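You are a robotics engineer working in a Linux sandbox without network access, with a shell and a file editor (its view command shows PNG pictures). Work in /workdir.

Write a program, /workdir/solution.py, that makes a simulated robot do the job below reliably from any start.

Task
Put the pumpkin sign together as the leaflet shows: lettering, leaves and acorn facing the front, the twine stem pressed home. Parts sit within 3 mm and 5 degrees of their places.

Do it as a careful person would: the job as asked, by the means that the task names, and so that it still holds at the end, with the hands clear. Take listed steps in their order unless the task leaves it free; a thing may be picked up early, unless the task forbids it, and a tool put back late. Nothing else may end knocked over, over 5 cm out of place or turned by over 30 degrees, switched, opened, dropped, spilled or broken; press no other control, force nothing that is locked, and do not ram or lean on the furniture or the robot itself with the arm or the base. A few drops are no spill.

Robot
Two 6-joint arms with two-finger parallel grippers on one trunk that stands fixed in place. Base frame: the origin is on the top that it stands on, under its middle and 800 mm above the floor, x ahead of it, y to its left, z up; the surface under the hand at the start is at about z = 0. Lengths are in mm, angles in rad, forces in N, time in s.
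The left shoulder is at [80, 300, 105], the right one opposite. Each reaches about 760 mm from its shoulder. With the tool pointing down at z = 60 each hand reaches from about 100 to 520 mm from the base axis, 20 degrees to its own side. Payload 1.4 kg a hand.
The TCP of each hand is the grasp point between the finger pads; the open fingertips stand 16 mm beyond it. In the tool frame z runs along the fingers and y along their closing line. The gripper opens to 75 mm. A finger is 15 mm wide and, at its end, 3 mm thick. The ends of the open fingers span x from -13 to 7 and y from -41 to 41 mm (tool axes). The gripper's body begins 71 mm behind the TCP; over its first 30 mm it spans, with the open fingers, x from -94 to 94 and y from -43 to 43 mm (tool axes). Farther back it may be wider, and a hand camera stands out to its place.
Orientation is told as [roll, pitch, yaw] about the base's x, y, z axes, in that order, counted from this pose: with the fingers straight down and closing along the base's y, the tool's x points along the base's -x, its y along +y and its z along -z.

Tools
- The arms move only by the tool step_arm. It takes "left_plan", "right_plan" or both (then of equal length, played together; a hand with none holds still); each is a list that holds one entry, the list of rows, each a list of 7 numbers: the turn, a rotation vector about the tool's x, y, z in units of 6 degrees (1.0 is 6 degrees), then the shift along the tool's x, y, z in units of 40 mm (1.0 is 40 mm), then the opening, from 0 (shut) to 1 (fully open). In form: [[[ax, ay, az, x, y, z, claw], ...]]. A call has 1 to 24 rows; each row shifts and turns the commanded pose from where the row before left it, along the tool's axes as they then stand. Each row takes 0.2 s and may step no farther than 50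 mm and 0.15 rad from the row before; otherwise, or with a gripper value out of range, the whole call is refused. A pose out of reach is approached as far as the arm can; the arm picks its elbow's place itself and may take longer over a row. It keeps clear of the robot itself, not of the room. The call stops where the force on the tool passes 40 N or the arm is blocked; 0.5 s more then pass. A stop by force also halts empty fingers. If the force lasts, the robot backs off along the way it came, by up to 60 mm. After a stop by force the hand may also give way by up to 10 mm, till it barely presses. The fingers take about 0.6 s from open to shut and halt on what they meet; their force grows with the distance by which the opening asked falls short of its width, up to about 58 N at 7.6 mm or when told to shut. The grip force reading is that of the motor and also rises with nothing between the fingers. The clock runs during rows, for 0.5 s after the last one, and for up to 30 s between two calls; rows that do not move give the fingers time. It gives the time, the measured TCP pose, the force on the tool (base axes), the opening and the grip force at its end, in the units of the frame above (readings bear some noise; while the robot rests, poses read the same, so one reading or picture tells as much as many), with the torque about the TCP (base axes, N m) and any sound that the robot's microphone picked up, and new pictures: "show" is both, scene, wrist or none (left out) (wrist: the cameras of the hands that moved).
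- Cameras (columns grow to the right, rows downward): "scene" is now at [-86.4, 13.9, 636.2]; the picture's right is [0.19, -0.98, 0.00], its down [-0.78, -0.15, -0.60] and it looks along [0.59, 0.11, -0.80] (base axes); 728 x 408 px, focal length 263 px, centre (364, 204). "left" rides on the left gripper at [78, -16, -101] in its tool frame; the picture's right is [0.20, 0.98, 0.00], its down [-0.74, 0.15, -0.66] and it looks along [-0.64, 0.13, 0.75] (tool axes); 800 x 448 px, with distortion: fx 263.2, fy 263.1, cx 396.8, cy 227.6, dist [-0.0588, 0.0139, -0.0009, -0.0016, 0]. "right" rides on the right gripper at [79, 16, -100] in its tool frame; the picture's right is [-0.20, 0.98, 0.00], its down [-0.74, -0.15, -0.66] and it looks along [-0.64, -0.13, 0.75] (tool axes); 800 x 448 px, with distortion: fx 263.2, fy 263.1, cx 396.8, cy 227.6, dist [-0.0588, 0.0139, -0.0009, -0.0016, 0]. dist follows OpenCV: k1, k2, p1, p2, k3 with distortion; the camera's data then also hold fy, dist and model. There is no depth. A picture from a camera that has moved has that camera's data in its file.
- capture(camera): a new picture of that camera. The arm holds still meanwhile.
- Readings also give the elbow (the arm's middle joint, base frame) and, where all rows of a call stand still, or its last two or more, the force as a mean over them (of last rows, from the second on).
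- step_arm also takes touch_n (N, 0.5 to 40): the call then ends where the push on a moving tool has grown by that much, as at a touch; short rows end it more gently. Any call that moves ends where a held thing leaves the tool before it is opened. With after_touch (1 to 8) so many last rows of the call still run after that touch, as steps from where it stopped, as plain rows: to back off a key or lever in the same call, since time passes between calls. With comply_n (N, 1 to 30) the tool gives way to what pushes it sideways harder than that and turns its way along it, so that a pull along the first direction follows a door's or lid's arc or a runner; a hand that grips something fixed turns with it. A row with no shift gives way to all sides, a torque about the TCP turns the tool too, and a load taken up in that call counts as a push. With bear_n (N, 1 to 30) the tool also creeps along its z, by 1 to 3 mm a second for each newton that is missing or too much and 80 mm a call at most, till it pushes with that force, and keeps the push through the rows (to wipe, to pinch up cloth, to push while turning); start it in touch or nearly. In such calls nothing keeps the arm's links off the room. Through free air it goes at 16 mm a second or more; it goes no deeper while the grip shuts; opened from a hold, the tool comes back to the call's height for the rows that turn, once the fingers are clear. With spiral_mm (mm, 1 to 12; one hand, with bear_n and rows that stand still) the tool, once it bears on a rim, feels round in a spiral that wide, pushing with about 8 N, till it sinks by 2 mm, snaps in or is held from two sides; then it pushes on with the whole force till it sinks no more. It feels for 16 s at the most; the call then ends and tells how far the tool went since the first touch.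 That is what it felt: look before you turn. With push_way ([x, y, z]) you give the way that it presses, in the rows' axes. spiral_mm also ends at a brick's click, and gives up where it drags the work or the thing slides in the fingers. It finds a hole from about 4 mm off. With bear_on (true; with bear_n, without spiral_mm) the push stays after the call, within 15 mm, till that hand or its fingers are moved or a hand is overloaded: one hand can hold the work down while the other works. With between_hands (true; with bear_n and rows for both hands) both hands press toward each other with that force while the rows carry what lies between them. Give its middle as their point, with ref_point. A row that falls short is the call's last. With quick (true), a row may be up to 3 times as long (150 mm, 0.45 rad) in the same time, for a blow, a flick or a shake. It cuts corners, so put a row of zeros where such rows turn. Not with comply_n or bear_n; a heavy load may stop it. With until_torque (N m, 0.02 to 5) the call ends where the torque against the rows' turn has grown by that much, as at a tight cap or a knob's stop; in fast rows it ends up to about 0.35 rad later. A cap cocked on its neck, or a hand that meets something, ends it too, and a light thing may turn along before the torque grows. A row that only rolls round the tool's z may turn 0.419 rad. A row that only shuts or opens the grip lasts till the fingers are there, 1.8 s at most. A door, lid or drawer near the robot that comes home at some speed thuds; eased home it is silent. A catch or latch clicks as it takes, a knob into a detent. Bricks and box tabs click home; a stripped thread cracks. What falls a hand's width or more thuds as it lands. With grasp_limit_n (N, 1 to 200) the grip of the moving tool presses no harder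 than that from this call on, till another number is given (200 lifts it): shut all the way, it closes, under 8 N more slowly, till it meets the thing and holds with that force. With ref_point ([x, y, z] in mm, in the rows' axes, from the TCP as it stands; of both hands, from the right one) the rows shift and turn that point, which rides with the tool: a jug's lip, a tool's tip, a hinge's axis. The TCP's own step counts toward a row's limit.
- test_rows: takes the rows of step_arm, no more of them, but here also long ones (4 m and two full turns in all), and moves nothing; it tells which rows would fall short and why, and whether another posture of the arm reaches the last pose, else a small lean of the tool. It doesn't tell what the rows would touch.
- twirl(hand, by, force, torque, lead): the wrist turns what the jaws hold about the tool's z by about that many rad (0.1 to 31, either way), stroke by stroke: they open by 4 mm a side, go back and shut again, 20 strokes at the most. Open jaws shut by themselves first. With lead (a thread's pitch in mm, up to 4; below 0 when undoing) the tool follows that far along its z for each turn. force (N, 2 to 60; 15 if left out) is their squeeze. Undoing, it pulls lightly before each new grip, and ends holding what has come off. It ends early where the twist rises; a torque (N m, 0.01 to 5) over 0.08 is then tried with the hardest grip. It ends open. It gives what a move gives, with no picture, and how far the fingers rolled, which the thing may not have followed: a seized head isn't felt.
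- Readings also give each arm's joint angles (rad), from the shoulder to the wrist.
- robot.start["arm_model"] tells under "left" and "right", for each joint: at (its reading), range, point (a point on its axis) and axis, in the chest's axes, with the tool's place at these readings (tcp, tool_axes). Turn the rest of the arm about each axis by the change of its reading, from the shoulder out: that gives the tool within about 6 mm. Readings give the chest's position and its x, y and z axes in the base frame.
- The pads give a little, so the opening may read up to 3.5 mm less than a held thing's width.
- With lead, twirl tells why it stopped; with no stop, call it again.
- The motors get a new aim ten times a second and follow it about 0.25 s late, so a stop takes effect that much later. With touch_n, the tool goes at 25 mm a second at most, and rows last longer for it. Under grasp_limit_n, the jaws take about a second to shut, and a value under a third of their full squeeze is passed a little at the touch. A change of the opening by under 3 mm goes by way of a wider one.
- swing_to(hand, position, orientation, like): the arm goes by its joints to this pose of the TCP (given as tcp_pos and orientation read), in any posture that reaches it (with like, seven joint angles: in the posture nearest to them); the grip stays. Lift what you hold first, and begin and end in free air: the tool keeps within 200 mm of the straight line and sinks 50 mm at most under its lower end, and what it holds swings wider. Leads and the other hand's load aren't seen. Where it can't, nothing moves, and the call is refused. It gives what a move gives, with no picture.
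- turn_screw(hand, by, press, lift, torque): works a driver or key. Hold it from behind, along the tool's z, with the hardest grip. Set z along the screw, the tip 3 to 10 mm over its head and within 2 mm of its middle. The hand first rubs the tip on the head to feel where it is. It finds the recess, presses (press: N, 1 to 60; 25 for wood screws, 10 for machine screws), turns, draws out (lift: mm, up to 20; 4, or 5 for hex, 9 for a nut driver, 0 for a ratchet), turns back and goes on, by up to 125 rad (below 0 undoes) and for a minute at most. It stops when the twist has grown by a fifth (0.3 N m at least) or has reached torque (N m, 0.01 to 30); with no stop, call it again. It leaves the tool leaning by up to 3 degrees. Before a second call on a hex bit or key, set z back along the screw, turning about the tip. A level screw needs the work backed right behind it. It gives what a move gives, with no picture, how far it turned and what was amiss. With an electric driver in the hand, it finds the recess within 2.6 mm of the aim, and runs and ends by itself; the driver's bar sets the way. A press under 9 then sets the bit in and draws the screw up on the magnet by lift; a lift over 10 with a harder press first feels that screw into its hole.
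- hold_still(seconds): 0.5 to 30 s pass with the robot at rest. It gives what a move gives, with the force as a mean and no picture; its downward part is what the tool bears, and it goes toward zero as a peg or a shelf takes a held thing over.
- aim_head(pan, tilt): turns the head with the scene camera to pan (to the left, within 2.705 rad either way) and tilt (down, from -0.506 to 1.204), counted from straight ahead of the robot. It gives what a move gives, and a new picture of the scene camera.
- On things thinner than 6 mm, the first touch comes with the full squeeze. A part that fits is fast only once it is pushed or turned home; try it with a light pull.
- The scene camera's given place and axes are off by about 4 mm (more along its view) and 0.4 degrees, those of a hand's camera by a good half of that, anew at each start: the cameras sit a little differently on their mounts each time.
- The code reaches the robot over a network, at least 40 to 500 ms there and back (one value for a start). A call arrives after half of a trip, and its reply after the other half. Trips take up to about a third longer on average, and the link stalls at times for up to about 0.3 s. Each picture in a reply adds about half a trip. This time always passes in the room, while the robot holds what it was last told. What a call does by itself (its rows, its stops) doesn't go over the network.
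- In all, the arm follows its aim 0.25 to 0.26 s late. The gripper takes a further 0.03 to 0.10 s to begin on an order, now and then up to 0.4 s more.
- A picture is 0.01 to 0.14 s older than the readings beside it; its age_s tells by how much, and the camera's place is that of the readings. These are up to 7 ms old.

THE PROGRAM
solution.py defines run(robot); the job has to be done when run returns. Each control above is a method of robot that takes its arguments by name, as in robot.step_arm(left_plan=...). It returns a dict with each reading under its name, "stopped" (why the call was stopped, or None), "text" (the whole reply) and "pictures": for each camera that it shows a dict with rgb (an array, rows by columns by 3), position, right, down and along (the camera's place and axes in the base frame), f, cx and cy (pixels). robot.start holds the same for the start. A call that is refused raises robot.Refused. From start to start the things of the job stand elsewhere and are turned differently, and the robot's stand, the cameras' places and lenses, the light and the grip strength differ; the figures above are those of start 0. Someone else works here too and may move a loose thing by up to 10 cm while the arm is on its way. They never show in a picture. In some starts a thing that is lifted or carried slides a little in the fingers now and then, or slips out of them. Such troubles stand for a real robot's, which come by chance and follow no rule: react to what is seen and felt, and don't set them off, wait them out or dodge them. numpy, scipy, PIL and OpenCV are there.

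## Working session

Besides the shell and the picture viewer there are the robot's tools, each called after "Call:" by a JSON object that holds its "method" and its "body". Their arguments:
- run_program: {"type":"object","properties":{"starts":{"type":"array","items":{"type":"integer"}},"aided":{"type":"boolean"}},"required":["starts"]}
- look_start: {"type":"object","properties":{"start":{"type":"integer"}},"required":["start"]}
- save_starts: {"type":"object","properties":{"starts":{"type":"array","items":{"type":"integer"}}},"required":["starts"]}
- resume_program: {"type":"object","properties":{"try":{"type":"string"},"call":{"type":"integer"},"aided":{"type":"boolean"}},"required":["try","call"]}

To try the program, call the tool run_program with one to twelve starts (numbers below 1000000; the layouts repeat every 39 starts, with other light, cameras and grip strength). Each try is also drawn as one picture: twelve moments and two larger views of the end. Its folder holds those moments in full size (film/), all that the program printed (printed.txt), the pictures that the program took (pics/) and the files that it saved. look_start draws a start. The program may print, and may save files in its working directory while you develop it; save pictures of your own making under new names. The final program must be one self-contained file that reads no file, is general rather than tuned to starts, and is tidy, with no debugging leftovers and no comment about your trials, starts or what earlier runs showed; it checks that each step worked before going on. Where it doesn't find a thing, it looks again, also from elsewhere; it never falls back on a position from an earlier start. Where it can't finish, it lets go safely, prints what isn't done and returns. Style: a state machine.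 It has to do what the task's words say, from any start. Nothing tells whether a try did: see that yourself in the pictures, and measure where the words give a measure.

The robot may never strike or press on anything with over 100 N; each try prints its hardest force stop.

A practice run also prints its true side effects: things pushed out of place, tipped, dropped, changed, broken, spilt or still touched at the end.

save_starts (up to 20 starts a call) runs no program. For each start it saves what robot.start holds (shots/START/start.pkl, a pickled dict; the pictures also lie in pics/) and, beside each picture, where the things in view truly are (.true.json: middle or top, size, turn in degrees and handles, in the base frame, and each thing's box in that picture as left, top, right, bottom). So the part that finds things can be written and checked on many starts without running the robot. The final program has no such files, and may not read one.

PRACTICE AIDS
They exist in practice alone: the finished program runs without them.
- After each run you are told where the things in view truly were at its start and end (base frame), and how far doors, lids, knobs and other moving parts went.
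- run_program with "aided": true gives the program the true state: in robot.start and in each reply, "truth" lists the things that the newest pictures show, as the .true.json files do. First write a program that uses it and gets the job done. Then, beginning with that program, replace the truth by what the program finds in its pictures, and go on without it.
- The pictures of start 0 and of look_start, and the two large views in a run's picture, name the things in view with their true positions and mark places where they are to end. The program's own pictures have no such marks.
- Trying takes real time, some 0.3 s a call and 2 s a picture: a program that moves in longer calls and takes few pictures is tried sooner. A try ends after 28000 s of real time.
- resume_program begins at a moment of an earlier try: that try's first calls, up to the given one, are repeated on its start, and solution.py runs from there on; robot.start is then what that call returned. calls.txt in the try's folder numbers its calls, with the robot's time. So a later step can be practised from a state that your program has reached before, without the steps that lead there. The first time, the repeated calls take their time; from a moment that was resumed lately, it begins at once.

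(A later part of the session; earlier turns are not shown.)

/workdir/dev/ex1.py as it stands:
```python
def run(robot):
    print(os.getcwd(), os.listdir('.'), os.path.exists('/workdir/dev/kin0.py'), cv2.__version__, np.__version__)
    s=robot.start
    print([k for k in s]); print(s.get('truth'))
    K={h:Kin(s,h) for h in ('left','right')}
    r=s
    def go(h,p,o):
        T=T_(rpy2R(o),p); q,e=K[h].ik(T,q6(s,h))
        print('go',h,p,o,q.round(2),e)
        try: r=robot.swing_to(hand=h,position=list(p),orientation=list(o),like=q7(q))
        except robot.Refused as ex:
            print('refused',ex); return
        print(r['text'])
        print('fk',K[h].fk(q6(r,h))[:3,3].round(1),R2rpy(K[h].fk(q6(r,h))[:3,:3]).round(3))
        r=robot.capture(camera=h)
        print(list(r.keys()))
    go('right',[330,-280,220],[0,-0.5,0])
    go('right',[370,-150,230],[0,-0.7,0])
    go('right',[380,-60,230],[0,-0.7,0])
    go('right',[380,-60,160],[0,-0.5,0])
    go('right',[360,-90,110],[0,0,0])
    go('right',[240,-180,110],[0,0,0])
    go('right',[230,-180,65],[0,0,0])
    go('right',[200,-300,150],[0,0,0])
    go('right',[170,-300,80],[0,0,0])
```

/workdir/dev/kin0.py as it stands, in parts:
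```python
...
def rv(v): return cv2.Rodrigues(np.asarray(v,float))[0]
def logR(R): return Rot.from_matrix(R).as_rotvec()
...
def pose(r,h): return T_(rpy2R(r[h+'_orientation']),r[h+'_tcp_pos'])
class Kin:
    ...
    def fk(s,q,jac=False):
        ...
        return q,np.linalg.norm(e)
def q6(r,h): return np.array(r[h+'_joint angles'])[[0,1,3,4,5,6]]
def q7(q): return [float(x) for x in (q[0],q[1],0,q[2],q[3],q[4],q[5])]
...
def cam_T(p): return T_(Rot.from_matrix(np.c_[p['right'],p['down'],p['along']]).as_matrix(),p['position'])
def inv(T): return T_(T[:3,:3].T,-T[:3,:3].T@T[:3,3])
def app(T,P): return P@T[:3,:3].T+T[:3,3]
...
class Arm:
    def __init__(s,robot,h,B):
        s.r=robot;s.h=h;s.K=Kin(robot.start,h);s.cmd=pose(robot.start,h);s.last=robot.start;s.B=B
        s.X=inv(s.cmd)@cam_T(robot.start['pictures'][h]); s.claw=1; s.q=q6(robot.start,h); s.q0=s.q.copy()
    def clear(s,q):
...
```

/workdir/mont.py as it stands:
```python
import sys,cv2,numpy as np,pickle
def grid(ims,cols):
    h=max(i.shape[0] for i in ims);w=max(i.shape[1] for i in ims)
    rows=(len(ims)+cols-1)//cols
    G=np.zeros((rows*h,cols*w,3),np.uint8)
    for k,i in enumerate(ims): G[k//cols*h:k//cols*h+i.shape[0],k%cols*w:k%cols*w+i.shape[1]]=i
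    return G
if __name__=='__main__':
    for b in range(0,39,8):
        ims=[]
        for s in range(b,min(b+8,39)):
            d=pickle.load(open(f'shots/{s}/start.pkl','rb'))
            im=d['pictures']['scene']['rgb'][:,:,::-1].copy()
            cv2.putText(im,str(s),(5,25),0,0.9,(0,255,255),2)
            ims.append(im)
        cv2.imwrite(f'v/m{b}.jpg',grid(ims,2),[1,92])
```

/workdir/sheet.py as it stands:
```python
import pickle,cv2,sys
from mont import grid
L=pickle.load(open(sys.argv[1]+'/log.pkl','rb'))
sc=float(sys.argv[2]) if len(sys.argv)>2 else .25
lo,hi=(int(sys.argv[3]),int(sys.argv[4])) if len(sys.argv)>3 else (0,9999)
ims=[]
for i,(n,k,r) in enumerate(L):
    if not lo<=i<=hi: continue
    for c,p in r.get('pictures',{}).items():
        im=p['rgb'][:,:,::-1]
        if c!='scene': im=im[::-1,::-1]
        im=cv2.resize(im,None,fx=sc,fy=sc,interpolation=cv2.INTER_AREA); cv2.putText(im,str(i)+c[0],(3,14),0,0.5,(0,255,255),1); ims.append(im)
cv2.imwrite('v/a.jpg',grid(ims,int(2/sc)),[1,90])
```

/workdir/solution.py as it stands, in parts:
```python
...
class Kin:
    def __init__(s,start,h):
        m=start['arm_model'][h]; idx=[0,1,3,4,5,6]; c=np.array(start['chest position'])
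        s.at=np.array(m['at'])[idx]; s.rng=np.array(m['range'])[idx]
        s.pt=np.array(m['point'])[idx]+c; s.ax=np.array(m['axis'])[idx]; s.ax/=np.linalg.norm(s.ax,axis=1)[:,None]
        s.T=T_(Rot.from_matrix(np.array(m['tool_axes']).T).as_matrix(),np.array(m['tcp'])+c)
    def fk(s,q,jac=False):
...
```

View /workdir/v/a.jpg

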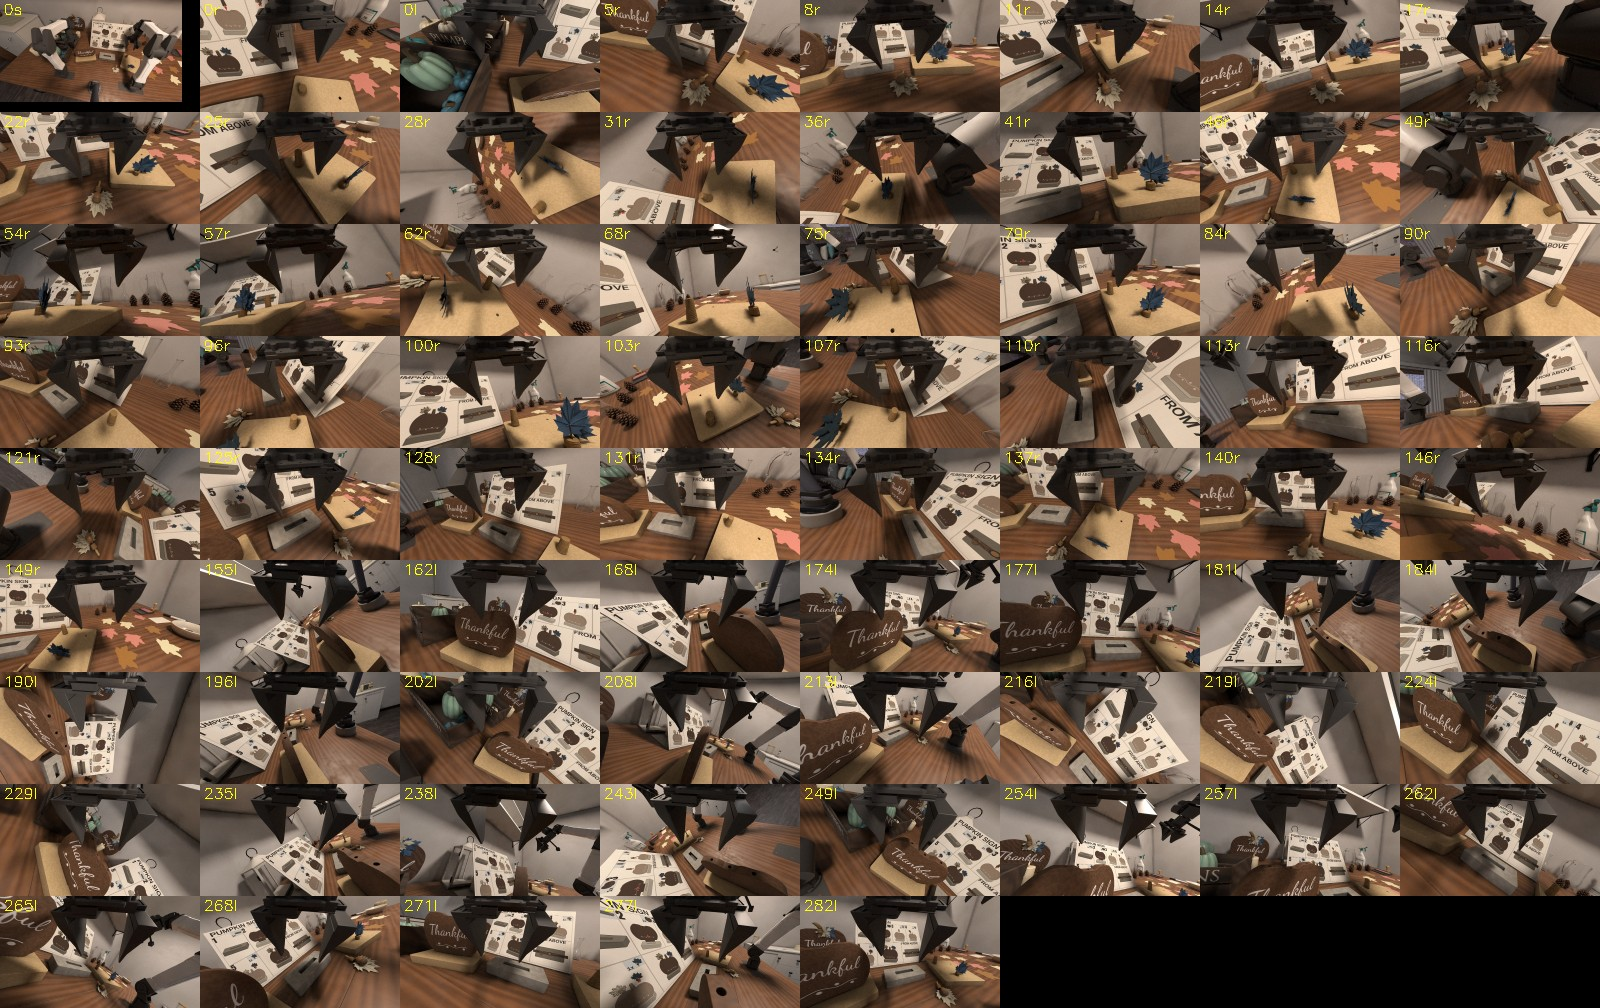

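```bash
cd /workdir; cat > dev/sfm.py <<'E'
import sys; exec(open('/workdir/dev/kin0.py').read())
from scipy.optimize import least_squares
import scipy.sparse as sp, scipy.sparse.linalg as spl
def load(run,lo=0,hi=9999):
    L=pickle.load(open(run+'/log.pkl','rb')); V=[]; last={}
    for i,(n,k,r) in enumerate(L):
        for h in('left','right'):
            if h+'_joint angles' in r: last[h]=r
        for c,p in r.get('pictures',{}).items():
            if c!='scene' and lo<=i<=hi: V.append(dict(i=i,h=c,p=p,T0=cam_T(p),q=q6(last[c],c),tool=pose(last[c],c),r=last[c]))
    return L,V
def Km(p): return np.array([[p['f'],0,p['cx']],[0,p.get('fy',p['f']),p['cy']],[0,0,1.]])
def norm_pts(p,uv): return cv2.undistortPointsIter(np.asarray(uv,float).reshape(-1,1,2),Km(p),np.array(p['dist']),None,None,(3,30,1e-9)).reshape(-1,2)
def skew(v):
    S=np.zeros(v.shape[:-1]+(3,3)); S[...,0,1]=-v[...,2];S[...,0,2]=v[...,1];S[...,1,0]=v[...,2];S[...,1,2]=-v[...,0];S[...,2,0]=-v[...,1];S[...,2,1]=v[...,0]; return S
def tri(Ts,xs):
    A=np.zeros((3,3));b=np.zeros(3)
    for T,x in zip(Ts,xs):
        d=T[:3,:3]@np.r_[x,1]; d/=np.linalg.norm(d); M=np.eye(3)-np.outer(d,d); A+=M;b+=M@T[:3,3]
    return np.linalg.solve(A+1e-9*np.eye(3),b),np.linalg.eigvalsh(A)[0]
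def sfm(V):
    sift=cv2.SIFT_create(contrastThreshold=0.025,enable_precise_upscale=True)
    for v in V:
        m=np.full((448,800),255,np.uint8)
        if v['h']=='right': cv2.fillPoly(m,[np.array([[325,188],[205,360],[255,448],[580,448],[622,290],[472,163],[478,340],[345,335]])],0)
        else: cv2.fillPoly(m,[np.array([[325,173],[170,310],[215,448],[550,448],[605,365],[465,195],[445,340],[310,345]])],0)
        g=cv2.cvtColor(v['p']['rgb'],cv2.COLOR_RGB2GRAY); g=cv2.createCLAHE(2,(6,4)).apply(g)
        k,d=sift.detectAndCompute(g,m); keep=[i for i,x in enumerate(k) if x.size<12]
        v['x']=norm_pts(v['p'],[k[i].pt for i in keep]); d=d[keep]; v['d']=np.sqrt(d/d.sum(1,keepdims=True))
    M=[]
    for a in range(len(V)):
        for b in range(a):
            S=V[a]['d']@V[b]['d'].T; j=S.argmax(1); s1=S.max(1); back=S.argmax(0); S[np.arange(len(j)),j]=0; s2=S.max(1)
            ok=(np.sqrt(2-2*s1+1e-6)<0.75*np.sqrt(2-2*s2+1e-6))&(back[j]==np.arange(len(j)))
            i=np.nonzero(ok)[0]; j=j[ok]
            if len(i)<14: continue
            E,inl=cv2.findEssentialMat(V[a]['x'][i],V[b]['x'][j],np.eye(3),cv2.RANSAC,0.999,1/263.)
            if inl is None or inl.sum()<13: continue
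            inl=inl.ravel()>0; M.append((a,b,i[inl],j[inl]))
    par={}
    def f(x):
        while par.setdefault(x,x)!=x: par[x]=par[par[x]]; x=par[x]
        return x
    for a,b,i,j in M:
        for u,w in zip(i,j): par[f((a,u))]=f((b,w))
    tr={}
    for x in list(par): tr.setdefault(f(x),[]).append(x)
    ci=[];pi=[];ob=[];X=[]
    for t in tr.values():
        if len(t)<3 or len({a for a,_ in t})<len(t): continue
        P,c=tri([V[a]['T0'] for a,_ in t],[V[a]['x'][u] for a,u in t])
        if c<0.02: continue
        e=[]
        for a,u in t:
            y=app(inv(V[a]['T0']),P); e.append(np.linalg.norm(y[:2]/y[2]-V[a]['x'][u]) if y[2]>40 else 9)
        if max(e)>0.25: continue
        for a,u in t: ci.append(a);pi.append(len(X));ob.append(V[a]['x'][u])
        X.append(P)
    ci=np.array(ci);pi=np.array(pi);ob=np.array(ob);X=np.array(X);T=np.array([v['T0'] for v in V]);n=len(V)
    print('tracks',len(X),'obs',len(ci))
    for it,sg in enumerate([20,10,10,5,5,3,2,2,1,1,1,.7,.7,.5,.5,.5,.5,.5,.5,.5]):
        R=T[ci,:3,:3]; y=np.einsum('nji,nj->ni',R,X[pi]-T[ci,:3,3]); y[:,2]=np.maximum(y[:,2],20); r=(y[:,:2]/y[:,2:]-ob)*263
        e=np.linalg.norm(r,axis=1); w=1/np.sqrt(1+(e/sg)**2)/max(sg,0.4)
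        D=np.zeros((len(y),2,3));D[:,0,0]=D[:,1,1]=1;D[:,:,2]=-y[:,:2]/y[:,2:];D*=(263*w/y[:,2])[:,None,None]
        DR=D@R.transpose(0,2,1); J=np.concatenate([-DR,D@skew(y),DR],2)
        cols=np.c_[ci[:,None]*6+np.arange(6),n*6+pi[:,None]*3+np.arange(3)]
        Js=sp.csr_matrix((J.ravel(),(np.repeat(np.arange(2*len(y)),9),np.repeat(cols,2,0).ravel())),shape=(2*len(y),n*6+X.size))
        pw=np.r_[np.tile([1/15.]*3+[1/0.1]*3,n),np.full(X.size,1e-3)]**2
        pr=np.r_[np.ravel([np.r_[T[k,:3,3]-V[k]['T0'][:3,3],logR(V[k]['T0'][:3,:3].T@T[k,:3,:3])] for k in range(n)]),np.zeros(X.size)]
        d=spl.spsolve((Js.T@Js+sp.diags(pw)).tocsc(),-(Js.T@(r*w[:,None]).ravel())-pw*pr)
        for k in range(n): T[k,:3,3]+=d[6*k:6*k+3]; T[k,:3,:3]=T[k,:3,:3]@rv(d[6*k+3:6*k+6])
        X+=d[6*n:].reshape(-1,3)
    print('median err',np.median(e),(e<1).mean())
    for k,v in enumerate(V): v['T']=T[k]; v['n']=int(((ci==k)&(e<1)).sum()); v.pop('d'); v.pop('x')
    good=np.bincount(pi,e<0.7)>=3
    return X[good]
if __name__=='__main__':
    L,V=load(sys.argv[1]); X=sfm(V); pickle.dump((V,X),open(sys.argv[1]+'/sfm.pkl','wb'))
    for v in V:
        D=inv(v['T0'])@v['T']; Rt=v['tool'][:3,:3]
        print(v['i'],v['h'][0],v['n'],v['q'].round(1),(v['T'][:3,3]-v['T0'][:3,3]).round().astype(int),np.degrees(Rt.T@logR(v['T'][:3,:3]@v['T0'][:3,:3].T)).round(1))
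E
time python3 dev/sfm.py runs/007_start0 | sed 's/  */ /g'
```

```text
tracks 1415 obs 7475
median err 0.2801838412537269 0.8602006688963211
0 r 107 [0. 0.4 1.3 1.4 1.6 0. ] [ 5 -3 4] [-1.9 1.1 -0.6]
0 l 31 [0. 0.1 1.7 1.3 1.6 0. ] [-2 4 -5] [ 0.5 -1.3 1.1]
5 r 63 [ 0.8 -0.2 2.2 1. 1.8 0.2] [2 0 6] [-1. 1.4 -0.7]
8 r 100 [ 1.1 -0.6 2.5 1. 2.2 1.1] [-2 -2 5] [ 0.7 1.8 -1.2]
11 r 56 [ 0.5 -0.2 2.2 1.1 1.7 1.1] [0 0 7] [ 0.2 2. -0.8]
14 r 138 [ 1.3 -0.8 2.6 0.8 2.3 1.1] [-3 -3 2] [ 0.7 1.5 -1.6]
17 r 50 [ 0.9 -0.5 2.4 1.2 2.1 1.6] [-3 1 5] [ 1.3 1.8 -1. ]
22 r 100 [ 0.5 -0.2 2.2 1.1 1.6 0.5] [ 1 -1 6] [-0.8 1.6 -0.7]
25 r 30 [0.1 0.1 2. 1. 1.6 0.8] [-1 -2 6] [-0.5 2. -0.9]
28 r 64 [-0.7 -1.3 2.8 0.6 1.2 1.7] [-6 3 -1] [ 1. 1.4 -0.1]
31 r 94 [-0.5 -0.5 2.3 0.8 1.2 0.8] [-4 -3 4] [-0.2 1.7 0.3]
36 r 33 [-0.2 -0.8 2.3 1.4 1.7 1.3] [-5 0 6] [ 0. 2.1 -0.4]
41 r 108 [ 0.7 -0.6 2.6 0.5 2.2 0.7] [-4 -1 3] [-0.4 1.7 -1.4]
46 r 184 [-0.3 -0.1 1.9 1.3 1.4 -0.3] [ 3 -2 3] [-2. 0.1 -0.4]
49 r 62 [ 0.3 -0.8 2.3 1.4 1.5 -1.7] [-1 3 1] [ 0.7 -1.9 -0.3]
54 r 6 [-1. -0.5 2.6 0.6 0.6 -1.3] [ 0 4 -11] [ 0.5 -3.4 0.4]
57 r 16 [-1.3 -0.4 2.6 0.8 0.5 -1.4] [1 5 0] [-0. -2.2 0.6]
62 r 60 [-0.1 -0.5 2.4 0.7 1.6 -1.1] [1 2 1] [-1.5 -1. -0.4]
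68 r 25 [0.5 0.1 2. 1.3 2.6 1.9] [-4 4 2] [ 1.8 1.9 -1.2]
75 r 6 [-0.1 0.1 1.8 1.2 1.3 -1.5] [ 3 2 -2] [-0.7 -2.2 -0.3]
79 r 120 [ 0.4 -0.4 2.2 0.8 2. 0.7] [-2 -1 5] [-0.2 2. -0.8]
84 r 46 [ 0. -0.4 2.2 0.9 2.1 1.5] [-5 2 5] [ 1.3 2.3 -1. ]
90 r 40 [ 0.4 -0.2 2.2 0.9 1.4 -0.6] [3 0 2] [-1.5 -0.5 -0.3]
93 r 34 [ 0.2 0. 1.8 1.1 1.6 -0.6] [4 0 2] [-1.9 -0.5 -0.7]
96 r 29 [ 0.1 0. 1.8 1.2 1.5 -1.1] [ 3 1 -1] [-1.3 -1.5 -0.5]
100 r 114 [ 0.6 -0.6 2.5 0.5 2.3 0.7] [-4 -1 2] [-0.1 1.7 -1.5]
103 r 3 [-0.1 -0.1 2. 1.1 1.7 1.9] [ 8 -4 4] [ 3.6 1.1 -0.7]
107 r 42 [ 0.2 -0.1 2. 1. 1.6 -1.3] [ 4 1 -1] [-1.2 -1.6 -0.4]
110 r 43 [ 0.6 0.4 1.5 1.2 1.6 -1. ] [5 1 0] [-1.4 -0.9 -0.4]
113 r 142 [ 0.7 -0.3 2.3 0.5 1.3 0. ] [ 2 -4 2] [-0.7 0.7 -0.5]
116 r 96 [ 0.5 -0.7 2.8 0.2 1.2 -0.2] [ 0 -3 2] [-1. 0.4 -0.5]
121 r 34 [ 1.1 -0.7 2.3 1.1 1.7 -1.2] [1 4 4] [-1.1 -0.8 -1. ]
125 r 91 [0.7 0.3 1.4 1.4 1.8 1.1] [2 1 7] [ 0.3 2. -0.8]
128 r 151 [ 0.5 -0.4 1.9 1.1 1.5 -0.2] [ 1 -1 4] [-1.2 0.4 -0.6]
131 r 64 [ 0.3 0.1 1.6 1.4 1.6 -0. ] [4 0 5] [-1.7 0.8 -0.7]
134 r 110 [ 0.9 -0.4 2.2 0.9 1.6 -0.7] [2 1 3] [-1.2 -0.2 -0.6]
137 r 141 [-0. -0.1 1.8 1.4 1.6 -0.3] [ 3 -1 3] [-2. 0. -0.7]
140 r 94 [ 0.9 -0.5 2.3 0.8 2. 0.5] [-1 -1 5] [-0.4 1.6 -1. ]
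146 r 1 [-1.1 0.1 2.1 0.7 0.6 -1.9] [0 0 1] [ 1.1 -2.2 -0.6]
149 r 177 [-0.7 -0.5 2. 1.2 1.4 -0.6] [ 1 -2 2] [-2.1 -0.3 -0. ]
155 l 124 [-0.2 -0.7 2.1 1.1 0.8 -1.8] [3 2 3] [-0.7 -0. 1.8]
162 l 133 [1.1 0. 1.6 1.4 2.2 1.5] [-3 1 -6] [-0.1 -0.2 1.2]
168 l 123 [ 0.3 -0.1 1.8 1.2 1.1 -1.6] [ 2 -1 -1] [-0.3 -0. 1.7]
174 l 125 [ 0.9 -0.6 2.1 1. 1.7 0.2] [ 0 0 -4] [ 0.1 -0.3 1.9]
177 l 148 [ 1.2 -0. 1.7 1. 2.1 0.8] [-1 1 -7] [-0.1 -0.1 1.7]
181 l 144 [ 0.7 -0.2 1.4 1.4 1.6 -1.4] [ 2 -5 -1] [-0.1 -0.1 1.7]
184 l 48 [ 0.7 -0.4 1.9 1.4 1.4 -1.9] [ 0 -2 -2] [-0.1 0.3 1.3]
190 l 129 [-0.1 -0.5 2.3 0.3 0.4 1.3] [-4 -1 0] [0.3 0.2 2.2]
196 l 136 [ 0.4 -0.6 2. 1.3 1.3 -1.4] [ 1 -2 -2] [-0.4 -0.1 1.7]
202 l 231 [-0. -0.5 2. 1.4 1.3 0.5] [-2 2 -3] [ 0.7 -1. 1.7]
208 l 63 [-0.1 -0.3 2. 1.3 0.8 -1.1] [ 1 1 -1] [-0.5 -0.5 2. ]
213 l 74 [ 1.2 -0.2 1.9 1.1 1.7 0.2] [-3 0 -6] [-0.1 0.1 1.7]
216 l 135 [0.5 0.2 1.3 1.2 1.2 1.1] [-3 -2 -5] [ 0.3 -0.6 1.8]
219 l 182 [ 0.4 -0.7 2.1 0.7 1.1 1. ] [-2 -2 -2] [ 0.3 -0.1 2.2]
224 l 180 [0.9 0.3 1.4 1.1 2. 1.4] [-2 0 -8] [ 0.1 -0.3 1.6]
229 l 129 [ 1. -0.8 2.3 0.9 2.3 1.8] [-3 0 -1] [0.9 0.2 1.5]
235 l 147 [ 0.3 -0.4 1.9 0.8 1.2 -1.1] [3 0 1] [-0.2 -0.4 1.9]
238 l 96 [-0.3 -0.5 2.2 0.9 0.4 -1. ] [3 1 2] [ 0.1 -0.6 2.3]
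243 l 99 [ 0.8 -0.2 1.5 1.4 1.5 -1.7] [ 0 -5 -1] [0. 0. 1.6]
249 l 191 [ 0.2 -0.5 2. 1.3 1.4 0.8] [-2 2 -3] [ 0.7 -0.8 1.6]
254 l 120 [ 0.7 -0.8 2.3 0.6 1.7 0. ] [ 2 0 -2] [ 0.4 -0.5 2.2]
257 l 144 [ 0.8 -0.6 2. 0.9 1.9 0.3] [ 1 1 -3] [ 0.2 -0.5 1.8]
262 l 136 [1.2 0.2 1.8 0.6 2.2 1.3] [ -1 3 -10] [-0.1 -0.1 2. ]
265 l 47 [ 0.9 -0.4 2.5 0.1 1.2 0.3] [-2 0 -5] [-0.1 0.4 2. ]
268 l 105 [1.2 0.4 1.3 1.1 2.1 0.2] [ 1 2 -9] [-0. 0.3 1.3]
271 l 107 [1.2 0.5 1.4 1.2 2.1 1.4] [ -1 3 -11] [-0.3 -0.3 1.4]
277 l 90 [ 0.7 0.2 1.4 1.1 1.2 -0.7] [ 0 -2 -5] [-0.2 0.2 1.6]
282 l 139 [1.2 0.1 1.6 1. 2. 0.6] [-2 0 -8] [-0. -0. 1.8]
real	3m48.258s
user	5m39.382s
sys	0m4.792s
```

```bash
cd /workdir; export OMP_NUM_THREADS=1 OPENBLAS_NUM_THREADS=1; cat > dev/errfit.py <<'E'
import sys; sys.argv=sys.argv; src=open('/workdir/dev/sfm.py').read().split("if __name__")[0]; exec(src)
run=sys.argv[1]
V,X=pickle.load(open(run+'/sfm.pkl','rb')); L=pickle.load(open(run+'/log.pkl','rb')); s=L[0][2]
V=[v for v in V if v['n']>=25]
K={h:Kin(s,h) for h in('left','right')}
def grav(k,q):
    T,J,P=k.fk(q,True); A=J[3:].T
    ms=[(1,1.4,(P[1]+P[2])/2),(2,1.0,(P[2]+P[3])/2),(3,0.45,P[4]),(4,0.35,P[5]),(5,0.65,app(T,np.array([0,0,-100.]))),(5,0.1,app(T,np.array([79,0,-100.])))]
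    return np.array([sum(m*9.81e-3*A[j]@np.cross(c-P[j],[0,0,-1]) for l,m,c in ms if l>=j) for j in range(6)])
for v in V:
    k=K[v['h']]; v['g']=grav(k,v['q']); T,J,P=k.fk(v['q'],True)
    v['J']=np.vstack([np.cross(J[3:].T,v['T0'][:3,3]-P).T,J[3:]]); v['e']=np.r_[v['T'][:3,3]-v['T0'][:3,3],logR(v['T'][:3,:3]@v['T0'][:3,:3].T)]
    prev=[q6(r,v['h']) for n,kk,r in L[:v['i']] if v['h']+'_joint angles' in r]
    d=np.zeros(6)
    for p in prev[::-1]:
        m=(d==0)&(np.abs(v['q']-p)>0.02); d[m]=np.sign(v['q']-p)[m]
    v['dir']=d; v['P']=P
W=np.r_[1,1,1,200,200,200]
def fit(terms):
    rows=[];names=None
    for v in V:
        c={};p=v['T0'][:3,3];R=v['T0'][:3,:3];J=v['J']
        c['gauge']=(np.c_[np.r_[np.eye(3),np.zeros((3,3))],np.r_[-skew(p-[300,0,0]),np.eye(3)],np.r_[p-[300,0,0],0,0,0]],[10]*3+[.03]*4)
        for h in('left','right'):
            o=float(v['h']==h)
            c[h+'off']=(o*J,[.03]*6); c[h+'cam']=(o*np.block([[R,np.zeros((3,3))],[np.zeros((3,3)),R]]),[2.5]*3+[.005]*3)
            if 'flex' in terms: c[h+'flex']=(o*J*v['g'],[.004]*3+[.02]*3)
            if 'lash' in terms: c[h+'lash']=(o*J*np.tanh(v['g']/0.05),[.01]*6)
            if 'dir' in terms: c[h+'dir']=(o*J*v['dir'],[.01]*6)
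            if 'gain' in terms: c[h+'gain']=(o*J*(v['q']-K[h].at),[.01]*6)
            if 'base' in terms: c[h+'base']=(o*np.c_[np.r_[np.eye(3),np.zeros((3,3))],np.r_[-skew(p-K[h].pt[0]),np.eye(3)]],[3]*3+[.005]*3)
        rows.append(np.hstack([a for a,b in c.values()])*W[:,None])
    A=np.vstack(rows);b=np.concatenate([v['e']*W for v in V]);sg=np.concatenate([b_ for a,b_ in c.values()])
    w=np.ones(len(b))
    for _ in range(5):
        x=np.linalg.solve((A.T*w)@A/0.25+np.diag(1/sg**2),(A.T*w)@b/0.25); r=b-A@x; w=1/(1+r**2)
    r=r.reshape(-1,6)/W
    print(terms,'rms mm',np.sqrt((r[:,:3]**2).mean(0)).round(2),'deg',np.degrees(np.sqrt((r[:,3:]**2).mean(0))).round(2),'med',np.median(np.abs(r[:,:3])).round(2),np.degrees(np.median(np.abs(r[:,3:]))).round(2))
    i=0;o={}
    for k,(a,b_) in c.items(): o[k]=x[i:i+len(b_)]; i+=len(b_)
    return o
np.set_printoptions(suppress=True,linewidth=150)
for t in ([],['flex'],['lash'],['dir'],['gain'],['base'],['flex','dir'],['flex','lash'],['flex','gain'],['flex','base']): fit(t)
for k,x in fit(['flex','lash','dir','gain']).items(): print(k,x.round(4))
for k,x in fit(['flex']).items(): print(k,x.round(4))
print(np.array([v['g'] for v in V]).std(0),np.array([v['g'] for v in V]).mean(0))
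E
python3 dev/errfit.py runs/007_start0
```

```text
[] rms mm [0.68 0.68 0.69] deg [0.18 0.21 0.14] med 0.4 0.08
['flex'] rms mm [0.61 0.56 0.58] deg [0.12 0.15 0.13] med 0.35 0.07
['lash'] rms mm [0.59 0.6  0.62] deg [0.11 0.11 0.13] med 0.39 0.07
['dir'] rms mm [0.62 0.57 0.66] deg [0.17 0.19 0.12] med 0.33 0.08
['gain'] rms mm [0.54 0.54 0.54] deg [0.11 0.15 0.14] med 0.35 0.07
['base'] rms mm [0.67 0.61 0.62] deg [0.15 0.19 0.14] med 0.32 0.09
['flex', 'dir'] rms mm [0.56 0.48 0.58] deg [0.12 0.14 0.1 ] med 0.31 0.06
['flex', 'lash'] rms mm [0.51 0.53 0.5 ] deg [0.09 0.1  0.13] med 0.32 0.06
['flex', 'gain'] rms mm [0.56 0.53 0.55] deg [0.11 0.14 0.13] med 0.34 0.07
['flex', 'base'] rms mm [0.6  0.55 0.59] deg [0.1  0.14 0.13] med 0.3 0.06
['flex', 'lash', 'dir', 'gain'] rms mm [0.46 0.46 0.48] deg [0.08 0.09 0.1 ] med 0.28 0.05
gauge [ 1.1295  6.9173  5.5664  0.0099 -0.0147  0.0095  0.004 ]
leftoff [ 0.0068  0.0029  0.0071 -0.0296 -0.0129 -0.0222]
leftcam [-0.6341 -3.9925  3.9007 -0.0015 -0.003  -0.0013]
leftflex [0.     0.0005 0.0013 0.0011 0.0008 0.0028]
leftlash [0.     0.0067 0.0008 0.0031 0.0006 0.0002]
leftdir [-0.0008 -0.0003 -0.0004 -0.0003 -0.0011 -0.0004]
leftgain [-0.0001  0.0025  0.0008 -0.0033 -0.0014 -0.0001]
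rightoff [-0.0218  0.0079 -0.001   0.0097 -0.0295 -0.022 ]
rightcam [-0.1827  3.9147 -1.2721 -0.0006 -0.0036 -0.0037]
rightflex [0.     0.0009 0.0003 0.0049 0.0068 0.0077]
rightlash [ 0.      0.0064 -0.0001 -0.0003 -0.0001 -0.0006]
rightdir [-0.0022  0.0001  0.0001 -0.0005 -0.0003 -0.0004]
rightgain [-0.0008 -0.0004  0.0017  0.0011 -0.0075  0.0003]
['flex'] rms mm [0.61 0.56 0.58] deg [0.12 0.15 0.13] med 0.35 0.07
gauge [ 1.3434  6.8849  5.6925  0.0095 -0.0148  0.0091  0.0041]
leftoff [ 0.0074  0.0057  0.0032 -0.0274 -0.0123 -0.0213]
leftcam [-0.5999 -4.0597  3.9756  0.0001 -0.0027 -0.0011]
leftflex [0.     0.0009 0.0021 0.0039 0.0083 0.0027]
rightoff [-0.0221  0.0123 -0.0017  0.0068 -0.0303 -0.0226]
rightcam [-0.3487  3.7677 -1.5767  0.0027 -0.0047 -0.0045]
rightflex [0.     0.0011 0.0009 0.0051 0.014  0.0076]
[0.         2.66376693 0.41199194 0.45480351 0.21814196 0.13391666] [ 0.          3.3261258   5.54289964  0.59408807 -0.00905799 -0.0108932 ]
```

```bash
cd /workdir; mkdir -p src
cat > src/10_geometry.py <<'E'


# ---------------------------------------------------------------- geometry

X, Y, Z = np.eye(3)
FINGERS_DOWN = np.diag([-1.0, 1.0, -1.0])


def unit(v):
    v = np.asarray(v, float)
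    return v / (np.linalg.norm(v, axis=-1, keepdims=True) + 1e-12)


def rot(vector):
    """Rotation matrix of a rotation vector."""
    return cv2.Rodrigues(np.asarray(vector, float))[0]


def rotvec(R):
    return Rotation.from_matrix(R).as_rotvec()


def spin(axis, angle):
    """Rotations about a coordinate axis (0, 1 or 2), for an array of angles."""
    angle = np.asarray(angle, float)
    i, j = (axis + 1) % 3, (axis + 2) % 3
    R = np.zeros(angle.shape + (3, 3))
    R[..., axis, axis] = 1
    R[..., i, i] = R[..., j, j] = np.cos(angle)
    R[..., j, i] = np.sin(angle)
    R[..., i, j] = -np.sin(angle)
    return R


def frame(R=np.eye(3), p=(0, 0, 0)):
    """Homogeneous transform(s) from rotation(s) and position(s)."""
    R, p = np.asarray(R, float), np.asarray(p, float)
    T = np.zeros(np.broadcast_shapes(R.shape[:-2], p.shape[:-1]) + (4, 4))
    T[..., :3, :3], T[..., :3, 3], T[..., 3, 3] = R, p, 1
    return T


def shift(x=0.0, y=0.0, z=0.0):
    return frame(p=(x, y, z))


def upright(x, y, z, yaw):
    return frame(spin(2, yaw), np.stack(np.broadcast_arrays(x, y, z), -1))


def inv(T):
    R = np.swapaxes(T[..., :3, :3], -1, -2)
    return frame(R, -(R @ T[..., :3, 3:])[..., 0])


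def carry(T, points):
    """Points taken through transform(s) T."""
    points = np.asarray(points, float)
    place = T[..., :3, 3] if points.ndim == 1 else T[..., None, :3, 3]
    return points @ np.swapaxes(T[..., :3, :3], -1, -2) + place


def nudge(d):
    """The transform of a small step: three shifts, then a rotation vector."""
    return frame(rot(d[3:]), d[:3])


def step_between(A, B):
    """The step d for which A @ nudge(d) is B."""
    D = inv(A) @ B
    return np.r_[D[:3, 3], rotvec(D[:3, :3])]


def adjoint(T):
    """Takes a small step in T's own axes to the same step in its parent's axes."""
    R = T[:3, :3]
    return np.block([[R, np.cross(T[:3, 3], R.T).T], [np.zeros((3, 3)), R]])


def blend(A, B, count):
    """Poses on the straight way from A (left out) to B."""
    d = step_between(A, B)
    return np.array([A @ nudge(d * t) for t in np.arange(1, count + 1) / count])


def yaw_of(T):
    return math.atan2(T[1, 0], T[0, 0])


def wrap(angle):
    return (angle + math.pi) % (2 * math.pi) - math.pi


def angle_between(a, b):
    return np.arccos(np.clip(np.sum(unit(a) * unit(b), -1), -1, 1))


class Kinematics:
    """One arm: turret, shoulder, elbow, wrist pitch, wrist yaw and roll."""

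    def __init__(self, model, chest):
        joints = [0, 1, 3, 4, 5, 6]
        point = np.array(model["point"])[joints] + chest
        at = np.array(model["at"])[joints]
        tcp, along = np.array(model["tcp"]) + chest, np.array(model["tool_axes"])[2]
        self.base = np.r_[point[0, :2], point[1, 2]]
        self.offset = np.linalg.norm((point[1] - point[0])[:2])
        self.upper = np.linalg.norm(point[2] - point[1])
        self.fore = np.linalg.norm(point[3] - point[2])
        self.crook = at[1] + at[2] - math.acos((point[3] - point[2])[2] / self.fore)
        self.hand = (tcp - point[4]) @ along
        self.link = np.linalg.norm(tcp - self.hand * along - point[3])
        limits = np.array(model["range"])[joints]
        limits[0] = -2.4, 2.4
        limits[4] -= math.pi / 2
        self.low, self.high = limits.T

    def chain(self, q):
        """Tool pose(s), the joints' places and their axes."""
        q = np.asarray(q, float)
        turret = spin(2, q[..., 0])

        def leaning(angle):
            return np.sin(angle)[..., None] * turret[..., 0] + np.cos(angle)[..., None] * Z

        shoulder = self.base + self.offset * turret[..., 0]
        elbow = shoulder + self.upper * leaning(q[..., 1])
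        wrist = elbow + self.fore * leaning(q[..., 1] + q[..., 2] - self.crook)
        pitched = turret @ spin(1, q[..., 1:4].sum(-1))
        knuckle = wrist + self.link * pitched[..., 2]
        R = pitched @ spin(0, q[..., 4]) @ spin(2, q[..., 5])
        zero = 0 * shoulder
        places = np.stack([zero + self.base, shoulder, elbow, wrist, knuckle, knuckle], -2)
        axes = np.stack([zero + Z] + [turret[..., 1]] * 3 + [pitched[..., 0], R[..., 2]], -2)
        return frame(R, knuckle + self.hand * R[..., 2]), places, axes

    def forward(self, q):
        return self.chain(q)[0]

    def jacobian(self, q):
        """The tool's step, in its own axes, for each joint's turn."""
        T, places, axes = self.chain(q)
        R = T[:3, :3]
        return np.c_[np.cross(axes, T[:3, 3] - places) @ R, axes @ R].T

    def inverse(self, T):
        """Joint angles for pose(s) T; a pose too far away gives a stretched elbow."""
        R = T[..., :3, :3]
        knuckle = T[..., :3, 3] - self.hand * R[..., 2] - self.base
        turret = np.arctan2(knuckle[..., 1], knuckle[..., 0])
        local = spin(2, -turret) @ R
        pitch = np.arctan2(local[..., 0, 2], local[..., 2, 2]) % (2 * math.pi)
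        side = -np.arcsin(np.clip(local[..., 1, 2], -1, 1))
        roll = np.arctan2(local[..., 1, 0], local[..., 1, 1])
        out = np.hypot(knuckle[..., 0], knuckle[..., 1]) - self.offset - self.link * np.sin(pitch)
        up = knuckle[..., 2] - self.link * np.cos(pitch)
        bend = np.arccos(np.clip((out ** 2 + up ** 2 - self.upper ** 2 - self.fore ** 2)
                                 / (2 * self.upper * self.fore), -1, 1))
        lean = np.arctan2(out, up) - np.arctan2(self.fore * np.sin(bend),
                                                self.upper + self.fore * np.cos(bend))
        elbow = bend + self.crook
        return np.stack([turret, lean, elbow, pitch - lean - elbow, side, roll], -1)

    def slack(self, q):
        """How far the posture is from the nearest joint limit or the stretched elbow."""
        ends = np.minimum(q - self.low, self.high - q).min(-1)
        return np.minimum(ends, q[..., 2] - self.crook - 0.2)
E
cat > src/00_head.py <<'E'
import math

import cv2
import numpy as np
from scipy.spatial.transform import Rotation
E
cat > src/20_mesh.py <<'E'


# ---------------------------------------------------------------- meshes

class Mesh:
    """A surface made of lofts: (material, rings), each ring a closed row of points."""

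    def __init__(self, *lofts):
        corners, materials = [], []
        for material, rings in lofts:
            rings = np.asarray(rings, float)
            a, d = rings[:-1], rings[1:]
            b, c = np.roll(a, -1, 1), np.roll(d, -1, 1)
            triangles = np.r_[np.stack([a, b, c], 2), np.stack([a, c, d], 2)].reshape(-1, 3, 3)
            corners.append(triangles)
            materials.append(np.full(len(triangles), material))
        corners, materials = np.concatenate(corners), np.concatenate(materials)
        normals = np.cross(corners[:, 1] - corners[:, 0], corners[:, 2] - corners[:, 0])
        real = np.linalg.norm(normals, axis=1) > 1e-6
        self.corners, self.materials, self.normals = corners[real], materials[real], unit(normals[real])
        self.points, index = np.unique(self.corners.reshape(-1, 3).round(4) + 0.0, axis=0, return_inverse=True)
        sides = {}
        for face, (i, j, k) in enumerate(index.reshape(-1, 3)):
            for a, b in ((i, j), (j, k), (k, i)):
                sides.setdefault((min(a, b), max(a, b)), []).append(face)
        self.ends = self.points[np.array(list(sides))]
        self.faces = np.array([(faces[0], faces[-1]) for faces in sides.values()])
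        self.middle = (self.points.min(0) + self.points.max(0)) / 2
        self.radius = np.linalg.norm(self.points - self.middle, axis=1).max()

    def edges(self, eye, spacing):
        """Points on the outline and creases as seen from eye, about spacing (rad) apart.

        Gives their places, their directions, a point inside each one's face, that
        face's material and whether they lie on the outline.
        """
        facing = np.sum(self.normals * (eye - self.corners[:, 0]), 1) > 0
        first, second = self.faces.T
        outline = (facing[first] != facing[second]) | (first == second)
        sharp = np.sum(self.normals[first] * self.normals[second], 1) < 0.6
        drawn = np.nonzero(outline | (sharp & facing[first]))[0]
        a, b = self.ends[drawn, 0], self.ends[drawn, 1]
        span = angle_between(a - eye, b - eye) + 1e-9
        total = np.cumsum(span)
        marks = np.arange(min(spacing, total[-1]) / 2, total[-1], spacing)
        k = np.searchsorted(total, marks)
        places = b[k] + (a - b)[k] * ((total[k] - marks) / span[k])[:, None]
        face = np.where(facing[first], first, second)[drawn[k]]
        return places, unit(b - a)[k], self.corners[face].mean(1), self.materials[face], outline[drawn[k]]


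def hidden(points, corners, margin=0.6):
    """Which points lie behind a triangle; all in a camera's frame."""
    if not len(points) or not len(corners):
        return np.zeros(len(points), bool)
    a, b, c = corners[:, 0], corners[:, 1], corners[:, 2]
    dual = np.stack([np.cross(b, c), np.cross(c, a), np.cross(a, b)])
    dual /= (np.sum(dual[0] * a, 1) + 1e-9)[:, None]
    weights = (points - margin * unit(points)).astype(np.float32) @ dual.transpose(0, 2, 1).astype(np.float32)
    return ((weights.min(0) > 0) & (weights.sum(0) > 1)).any(1)


def rounded(length, width, radius, z):
    """A ring: a rectangle with rounded corners, at height z."""
    turn = np.add.outer(np.arange(4), np.linspace(0, 1, 4)).ravel() * math.pi / 2
    signs = np.repeat([[1, 1], [-1, 1], [-1, -1], [1, -1]], 4, 0)
    flat = signs * (np.array([length, width]) / 2 - radius) + radius * np.c_[np.cos(turn), np.sin(turn)]
    return np.c_[flat, np.full(16, z)]


def lathe(profile, place=(0, 0, 0), sides=18):
    """Rings of a body of revolution about z, from (radius, height) pairs."""
    turn = np.arange(sides) * 2 * math.pi / sides
    return np.array([np.c_[r * np.cos(turn), r * np.sin(turn), np.full(sides, z)] for r, z in profile]) + place


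def capped(*rings):
    """The rings with both ends closed."""
    return [0 * rings[0] + rings[0].mean(0), *rings, 0 * rings[-1] + rings[-1].mean(0)]


def slab(length, width, radius, height, bevel=0.0):
    top = [rounded(length, width, radius, height - bevel),
           rounded(length - 2 * bevel, width - 2 * bevel, radius - bevel, height)]
    return capped(rounded(length, width, radius, 0), *top)
E
cat > dev/common.py <<'E'
import sys,os,pickle,json,glob,time
os.environ.setdefault('OMP_NUM_THREADS','1');os.environ.setdefault('OPENBLAS_NUM_THREADS','1')
sys.path.insert(0,'/workdir')
for _f in sorted(glob.glob('/workdir/src/*.py')): exec(compile(open(_f).read(),_f,'exec'))
from mont import grid
np.set_printoptions(suppress=True,linewidth=170,precision=3)
def cam_T(p): return frame(Rotation.from_matrix(np.c_[p['right'],p['down'],p['along']]).as_matrix(),p['position'])
def read_T(r,h): return frame(Rotation.from_euler('xyz',r[h+'_orientation']).as_matrix()@FINGERS_DOWN,r[h+'_tcp_pos'])
def Km(p): return np.array([[p['f'],0,p['cx']],[0,p.get('fy',p['f']),p['cy']],[0,0,1.]])
def proj_raw(p,P):
    x=P[...,0]/P[...,2];y=P[...,1]/P[...,2];k1,k2,p1,p2,_=p.get('dist',np.zeros(5));r=x*x+y*y;s=1+k1*r+k2*r*r
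    return np.stack([(x*s+2*p1*x*y+p2*(r+2*x*x))*p['f']+p['cx'],(y*s+p1*(r+2*y*y)+2*p2*x*y)*p.get('fy',p['f'])+p['cy']],-1)
def ortho(p,Tcam,Tplane,xr,yr,res):
    u,v=np.meshgrid(np.arange(xr[0],xr[1],res),np.arange(yr[1],yr[0],-res))
    P=carry(inv(Tcam)@Tplane,np.c_[u.ravel(),v.ravel(),0*u.ravel()]); uv=proj_raw(p,P).astype('f4'); uv[P[:,2]<10]=-9
    uv=uv.reshape(u.shape+(2,)); return cv2.remap(p['rgb'],uv[...,0],uv[...,1],cv2.INTER_CUBIC)
def gam(im,g=.7): return (255*(np.clip(im,0,255)/255.)**g).astype('uint8')
def save(im,n='a'): cv2.imwrite(f'/workdir/v/{n}.jpg',np.ascontiguousarray(im[:,:,::-1]),[1,92])
E
cat > dev/t1.py <<'E'
exec(open('/workdir/dev/common.py').read())
V,Xp=pickle.load(open('runs/007_start0/sfm.pkl','rb')); s=pickle.load(open('shots/0/start.pkl','rb'))
for h in('left','right'):
    k=Kinematics(s['arm_model'][h],s['chest position']); print(vars(k))
    e=np.array([np.abs(k.inverse(v['tool']))-np.abs(v['q']-[0,0,0,0,np.pi/2,0]) for v in V if v['h']==h]); print(e.mean(0),e.std(0))
    print(max(np.abs(k.forward(k.inverse(v['tool']))-v['tool']).max() for v in V if v['h']==h))
    M=np.array([(inv(v['tool'])@v['T0']) for v in V if v['h']==h]); print(M.mean(0)[:3].round(4),M.std(0)[:3,3])
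E
python3 dev/t1.py
```

```text
{'base': array([ 59.9, 300.1, 105.1]), 'offset': np.float64(20.002249873451746), 'upper': np.float64(264.0559789135629), 'fore': np.float64(252.21572115948678), 'crook': np.float64(0.23995313145679908), 'hand': np.float64(166.30125000000004), 'link': np.float64(86.04962265371891), 'low': array([-2.4  , -1.536,  0.035, -1.536, -1.536, -2.059]), 'high': array([2.4  , 2.059, 3.054, 1.536, 1.536, 2.059])}
[0.033 0.025 0.066 0.034 0.015 0.131] [0.147 0.11  0.083 0.039 0.074 0.078]
1.7053025658242404e-13
[[   0.203   -0.738   -0.643   77.678]
 [   0.979    0.153    0.134  -15.851]
 [   0.      -0.657    0.754 -100.928]] [0.567 0.635 0.271]
{'base': array([  59.9, -299.9,  105.1]), 'offset': np.float64(20.000999975001257), 'upper': np.float64(264.07979854581833), 'fore': np.float64(252.15985009513312), 'crook': np.float64(0.240136938994864), 'hand': np.float64(166.34152), 'link': np.float64(86.00909205467698), 'low': array([-2.4  , -1.536,  0.035, -1.536, -1.536, -2.059]), 'high': array([2.4  , 2.059, 3.054, 1.536, 1.536, 2.059])}
[0.03  0.039 0.055 0.053 0.019 0.165] [0.173 0.103 0.068 0.027 0.051 0.108]
1.5631940186722204e-13
[[  -0.202   -0.739   -0.643   79.011]
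 [   0.979   -0.152   -0.133   16.018]
 [   0.      -0.656    0.754 -100.154]] [0.431 0.375 0.231]
```

```bash
cd /workdir; python3 - <<'E'
s=open('src/10_geometry.py').read()
s=s.replace('''        tcp, along = np.array(model["tcp"]) + chest, np.array(model["tool_axes"])[2]
''','''        tcp, axes = np.array(model["tcp"]) + chest, np.array(model["tool_axes"])
''').replace('''        self.hand = (tcp - point[4]) @ along
        self.link = np.linalg.norm(tcp - self.hand * along - point[3])
''','''        knuckle = point[5] + axes[2] * ((point[4] - point[5]) @ axes[2])
        self.hand = axes @ (tcp - knuckle)
        self.link = np.linalg.norm(knuckle - point[3])
''').replace("knuckle + self.hand * R[..., 2])","knuckle + R @ self.hand)").replace("- self.hand * R[..., 2] - self.base","- R @ self.hand - self.base")
open('src/10_geometry.py','w').write(s)
E
python3 dev/t1.py
cat > dev/t2.py <<'E'
exec(open('/workdir/dev/common.py').read())
V,Xp=pickle.load(open('runs/007_start0/sfm.pkl','rb'))
g=np.array([1.3434,6.8849,5.6925,0.0095,-0.0148,0.0091,0.0041])
c=np.array([300,0,0.])
for v in V:
    T=v['T']; v['Tw']=frame(rot(-g[3:6])@T[:3,:3],c+rot(-g[3:6])@(T[:3,3]-g[:3]-c)/(1+g[6]))
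pickle.dump(V,open('runs/007_start0/views.pkl','wb'))
B={v['i']:v for v in V if v['i']}
ims=[gam(ortho(B[i]['p'],B[i]['Tw'],upright(329,-88,32,-np.pi/2),(-100,100),(-55,55),.25)) for i in (125,131,128,137)]
for im in ims:
    cv2.rectangle(im,(60,64),(740,376),(0,255,0),1)
save(grid(ims,2))
Tb=upright(287,144,7,np.radians(-72))@shift(0,-9,0)@frame(spin(0,np.pi/2))
ims=[gam(ortho(B[i]['p'],B[i]['Tw'],Tb,(-115,115),(0,175),.3),.55) for i in (162,174,224,229)]
save(grid(ims,2),'b')
E
python3 dev/t2.py
```

```text
{'base': array([ 59.9, 300.1, 105.1]), 'offset': np.float64(20.002249873451746), 'upper': np.float64(264.0559789135629), 'fore': np.float64(252.21572115948678), 'crook': np.float64(0.23995313145679908), 'hand': array([ 44.029,   0.001, 166.304]), 'link': np.float64(73.96788683461784), 'low': array([-2.4  , -1.536,  0.035, -1.536, -1.536, -2.059]), 'high': array([2.4  , 2.059, 3.054, 1.536, 1.536, 2.059])}
[ 0.    -0.     0.    -0.001 -0.001 -0.   ] [0.001 0.001 0.001 0.001 0.001 0.002]
1.7053025658242404e-13
[[   0.203   -0.738   -0.643   77.678]
 [   0.979    0.153    0.134  -15.851]
 [   0.      -0.657    0.754 -100.928]] [0.567 0.635 0.271]
{'base': array([  59.9, -299.9,  105.1]), 'offset': np.float64(20.000999975001257), 'upper': np.float64(264.07979854581833), 'fore': np.float64(252.15985009513312), 'crook': np.float64(0.240136938994864), 'hand': array([ 43.984,  -0.012, 166.34 ]), 'link': np.float64(73.94204059342391), 'low': array([-2.4  , -1.536,  0.035, -1.536, -1.536, -2.059]), 'high': array([2.4  , 2.059, 3.054, 1.536, 1.536, 2.059])}
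[-0.001 -0.     0.    -0.001  0.     0.   ] [0.001 0.001 0.001 0.001 0.001 0.001]
2.2737367544323206e-13
[[  -0.202   -0.739   -0.643   79.011]
 [   0.979   -0.152   -0.133   16.018]
 [   0.      -0.656    0.754 -100.154]] [0.431 0.375 0.231]
```

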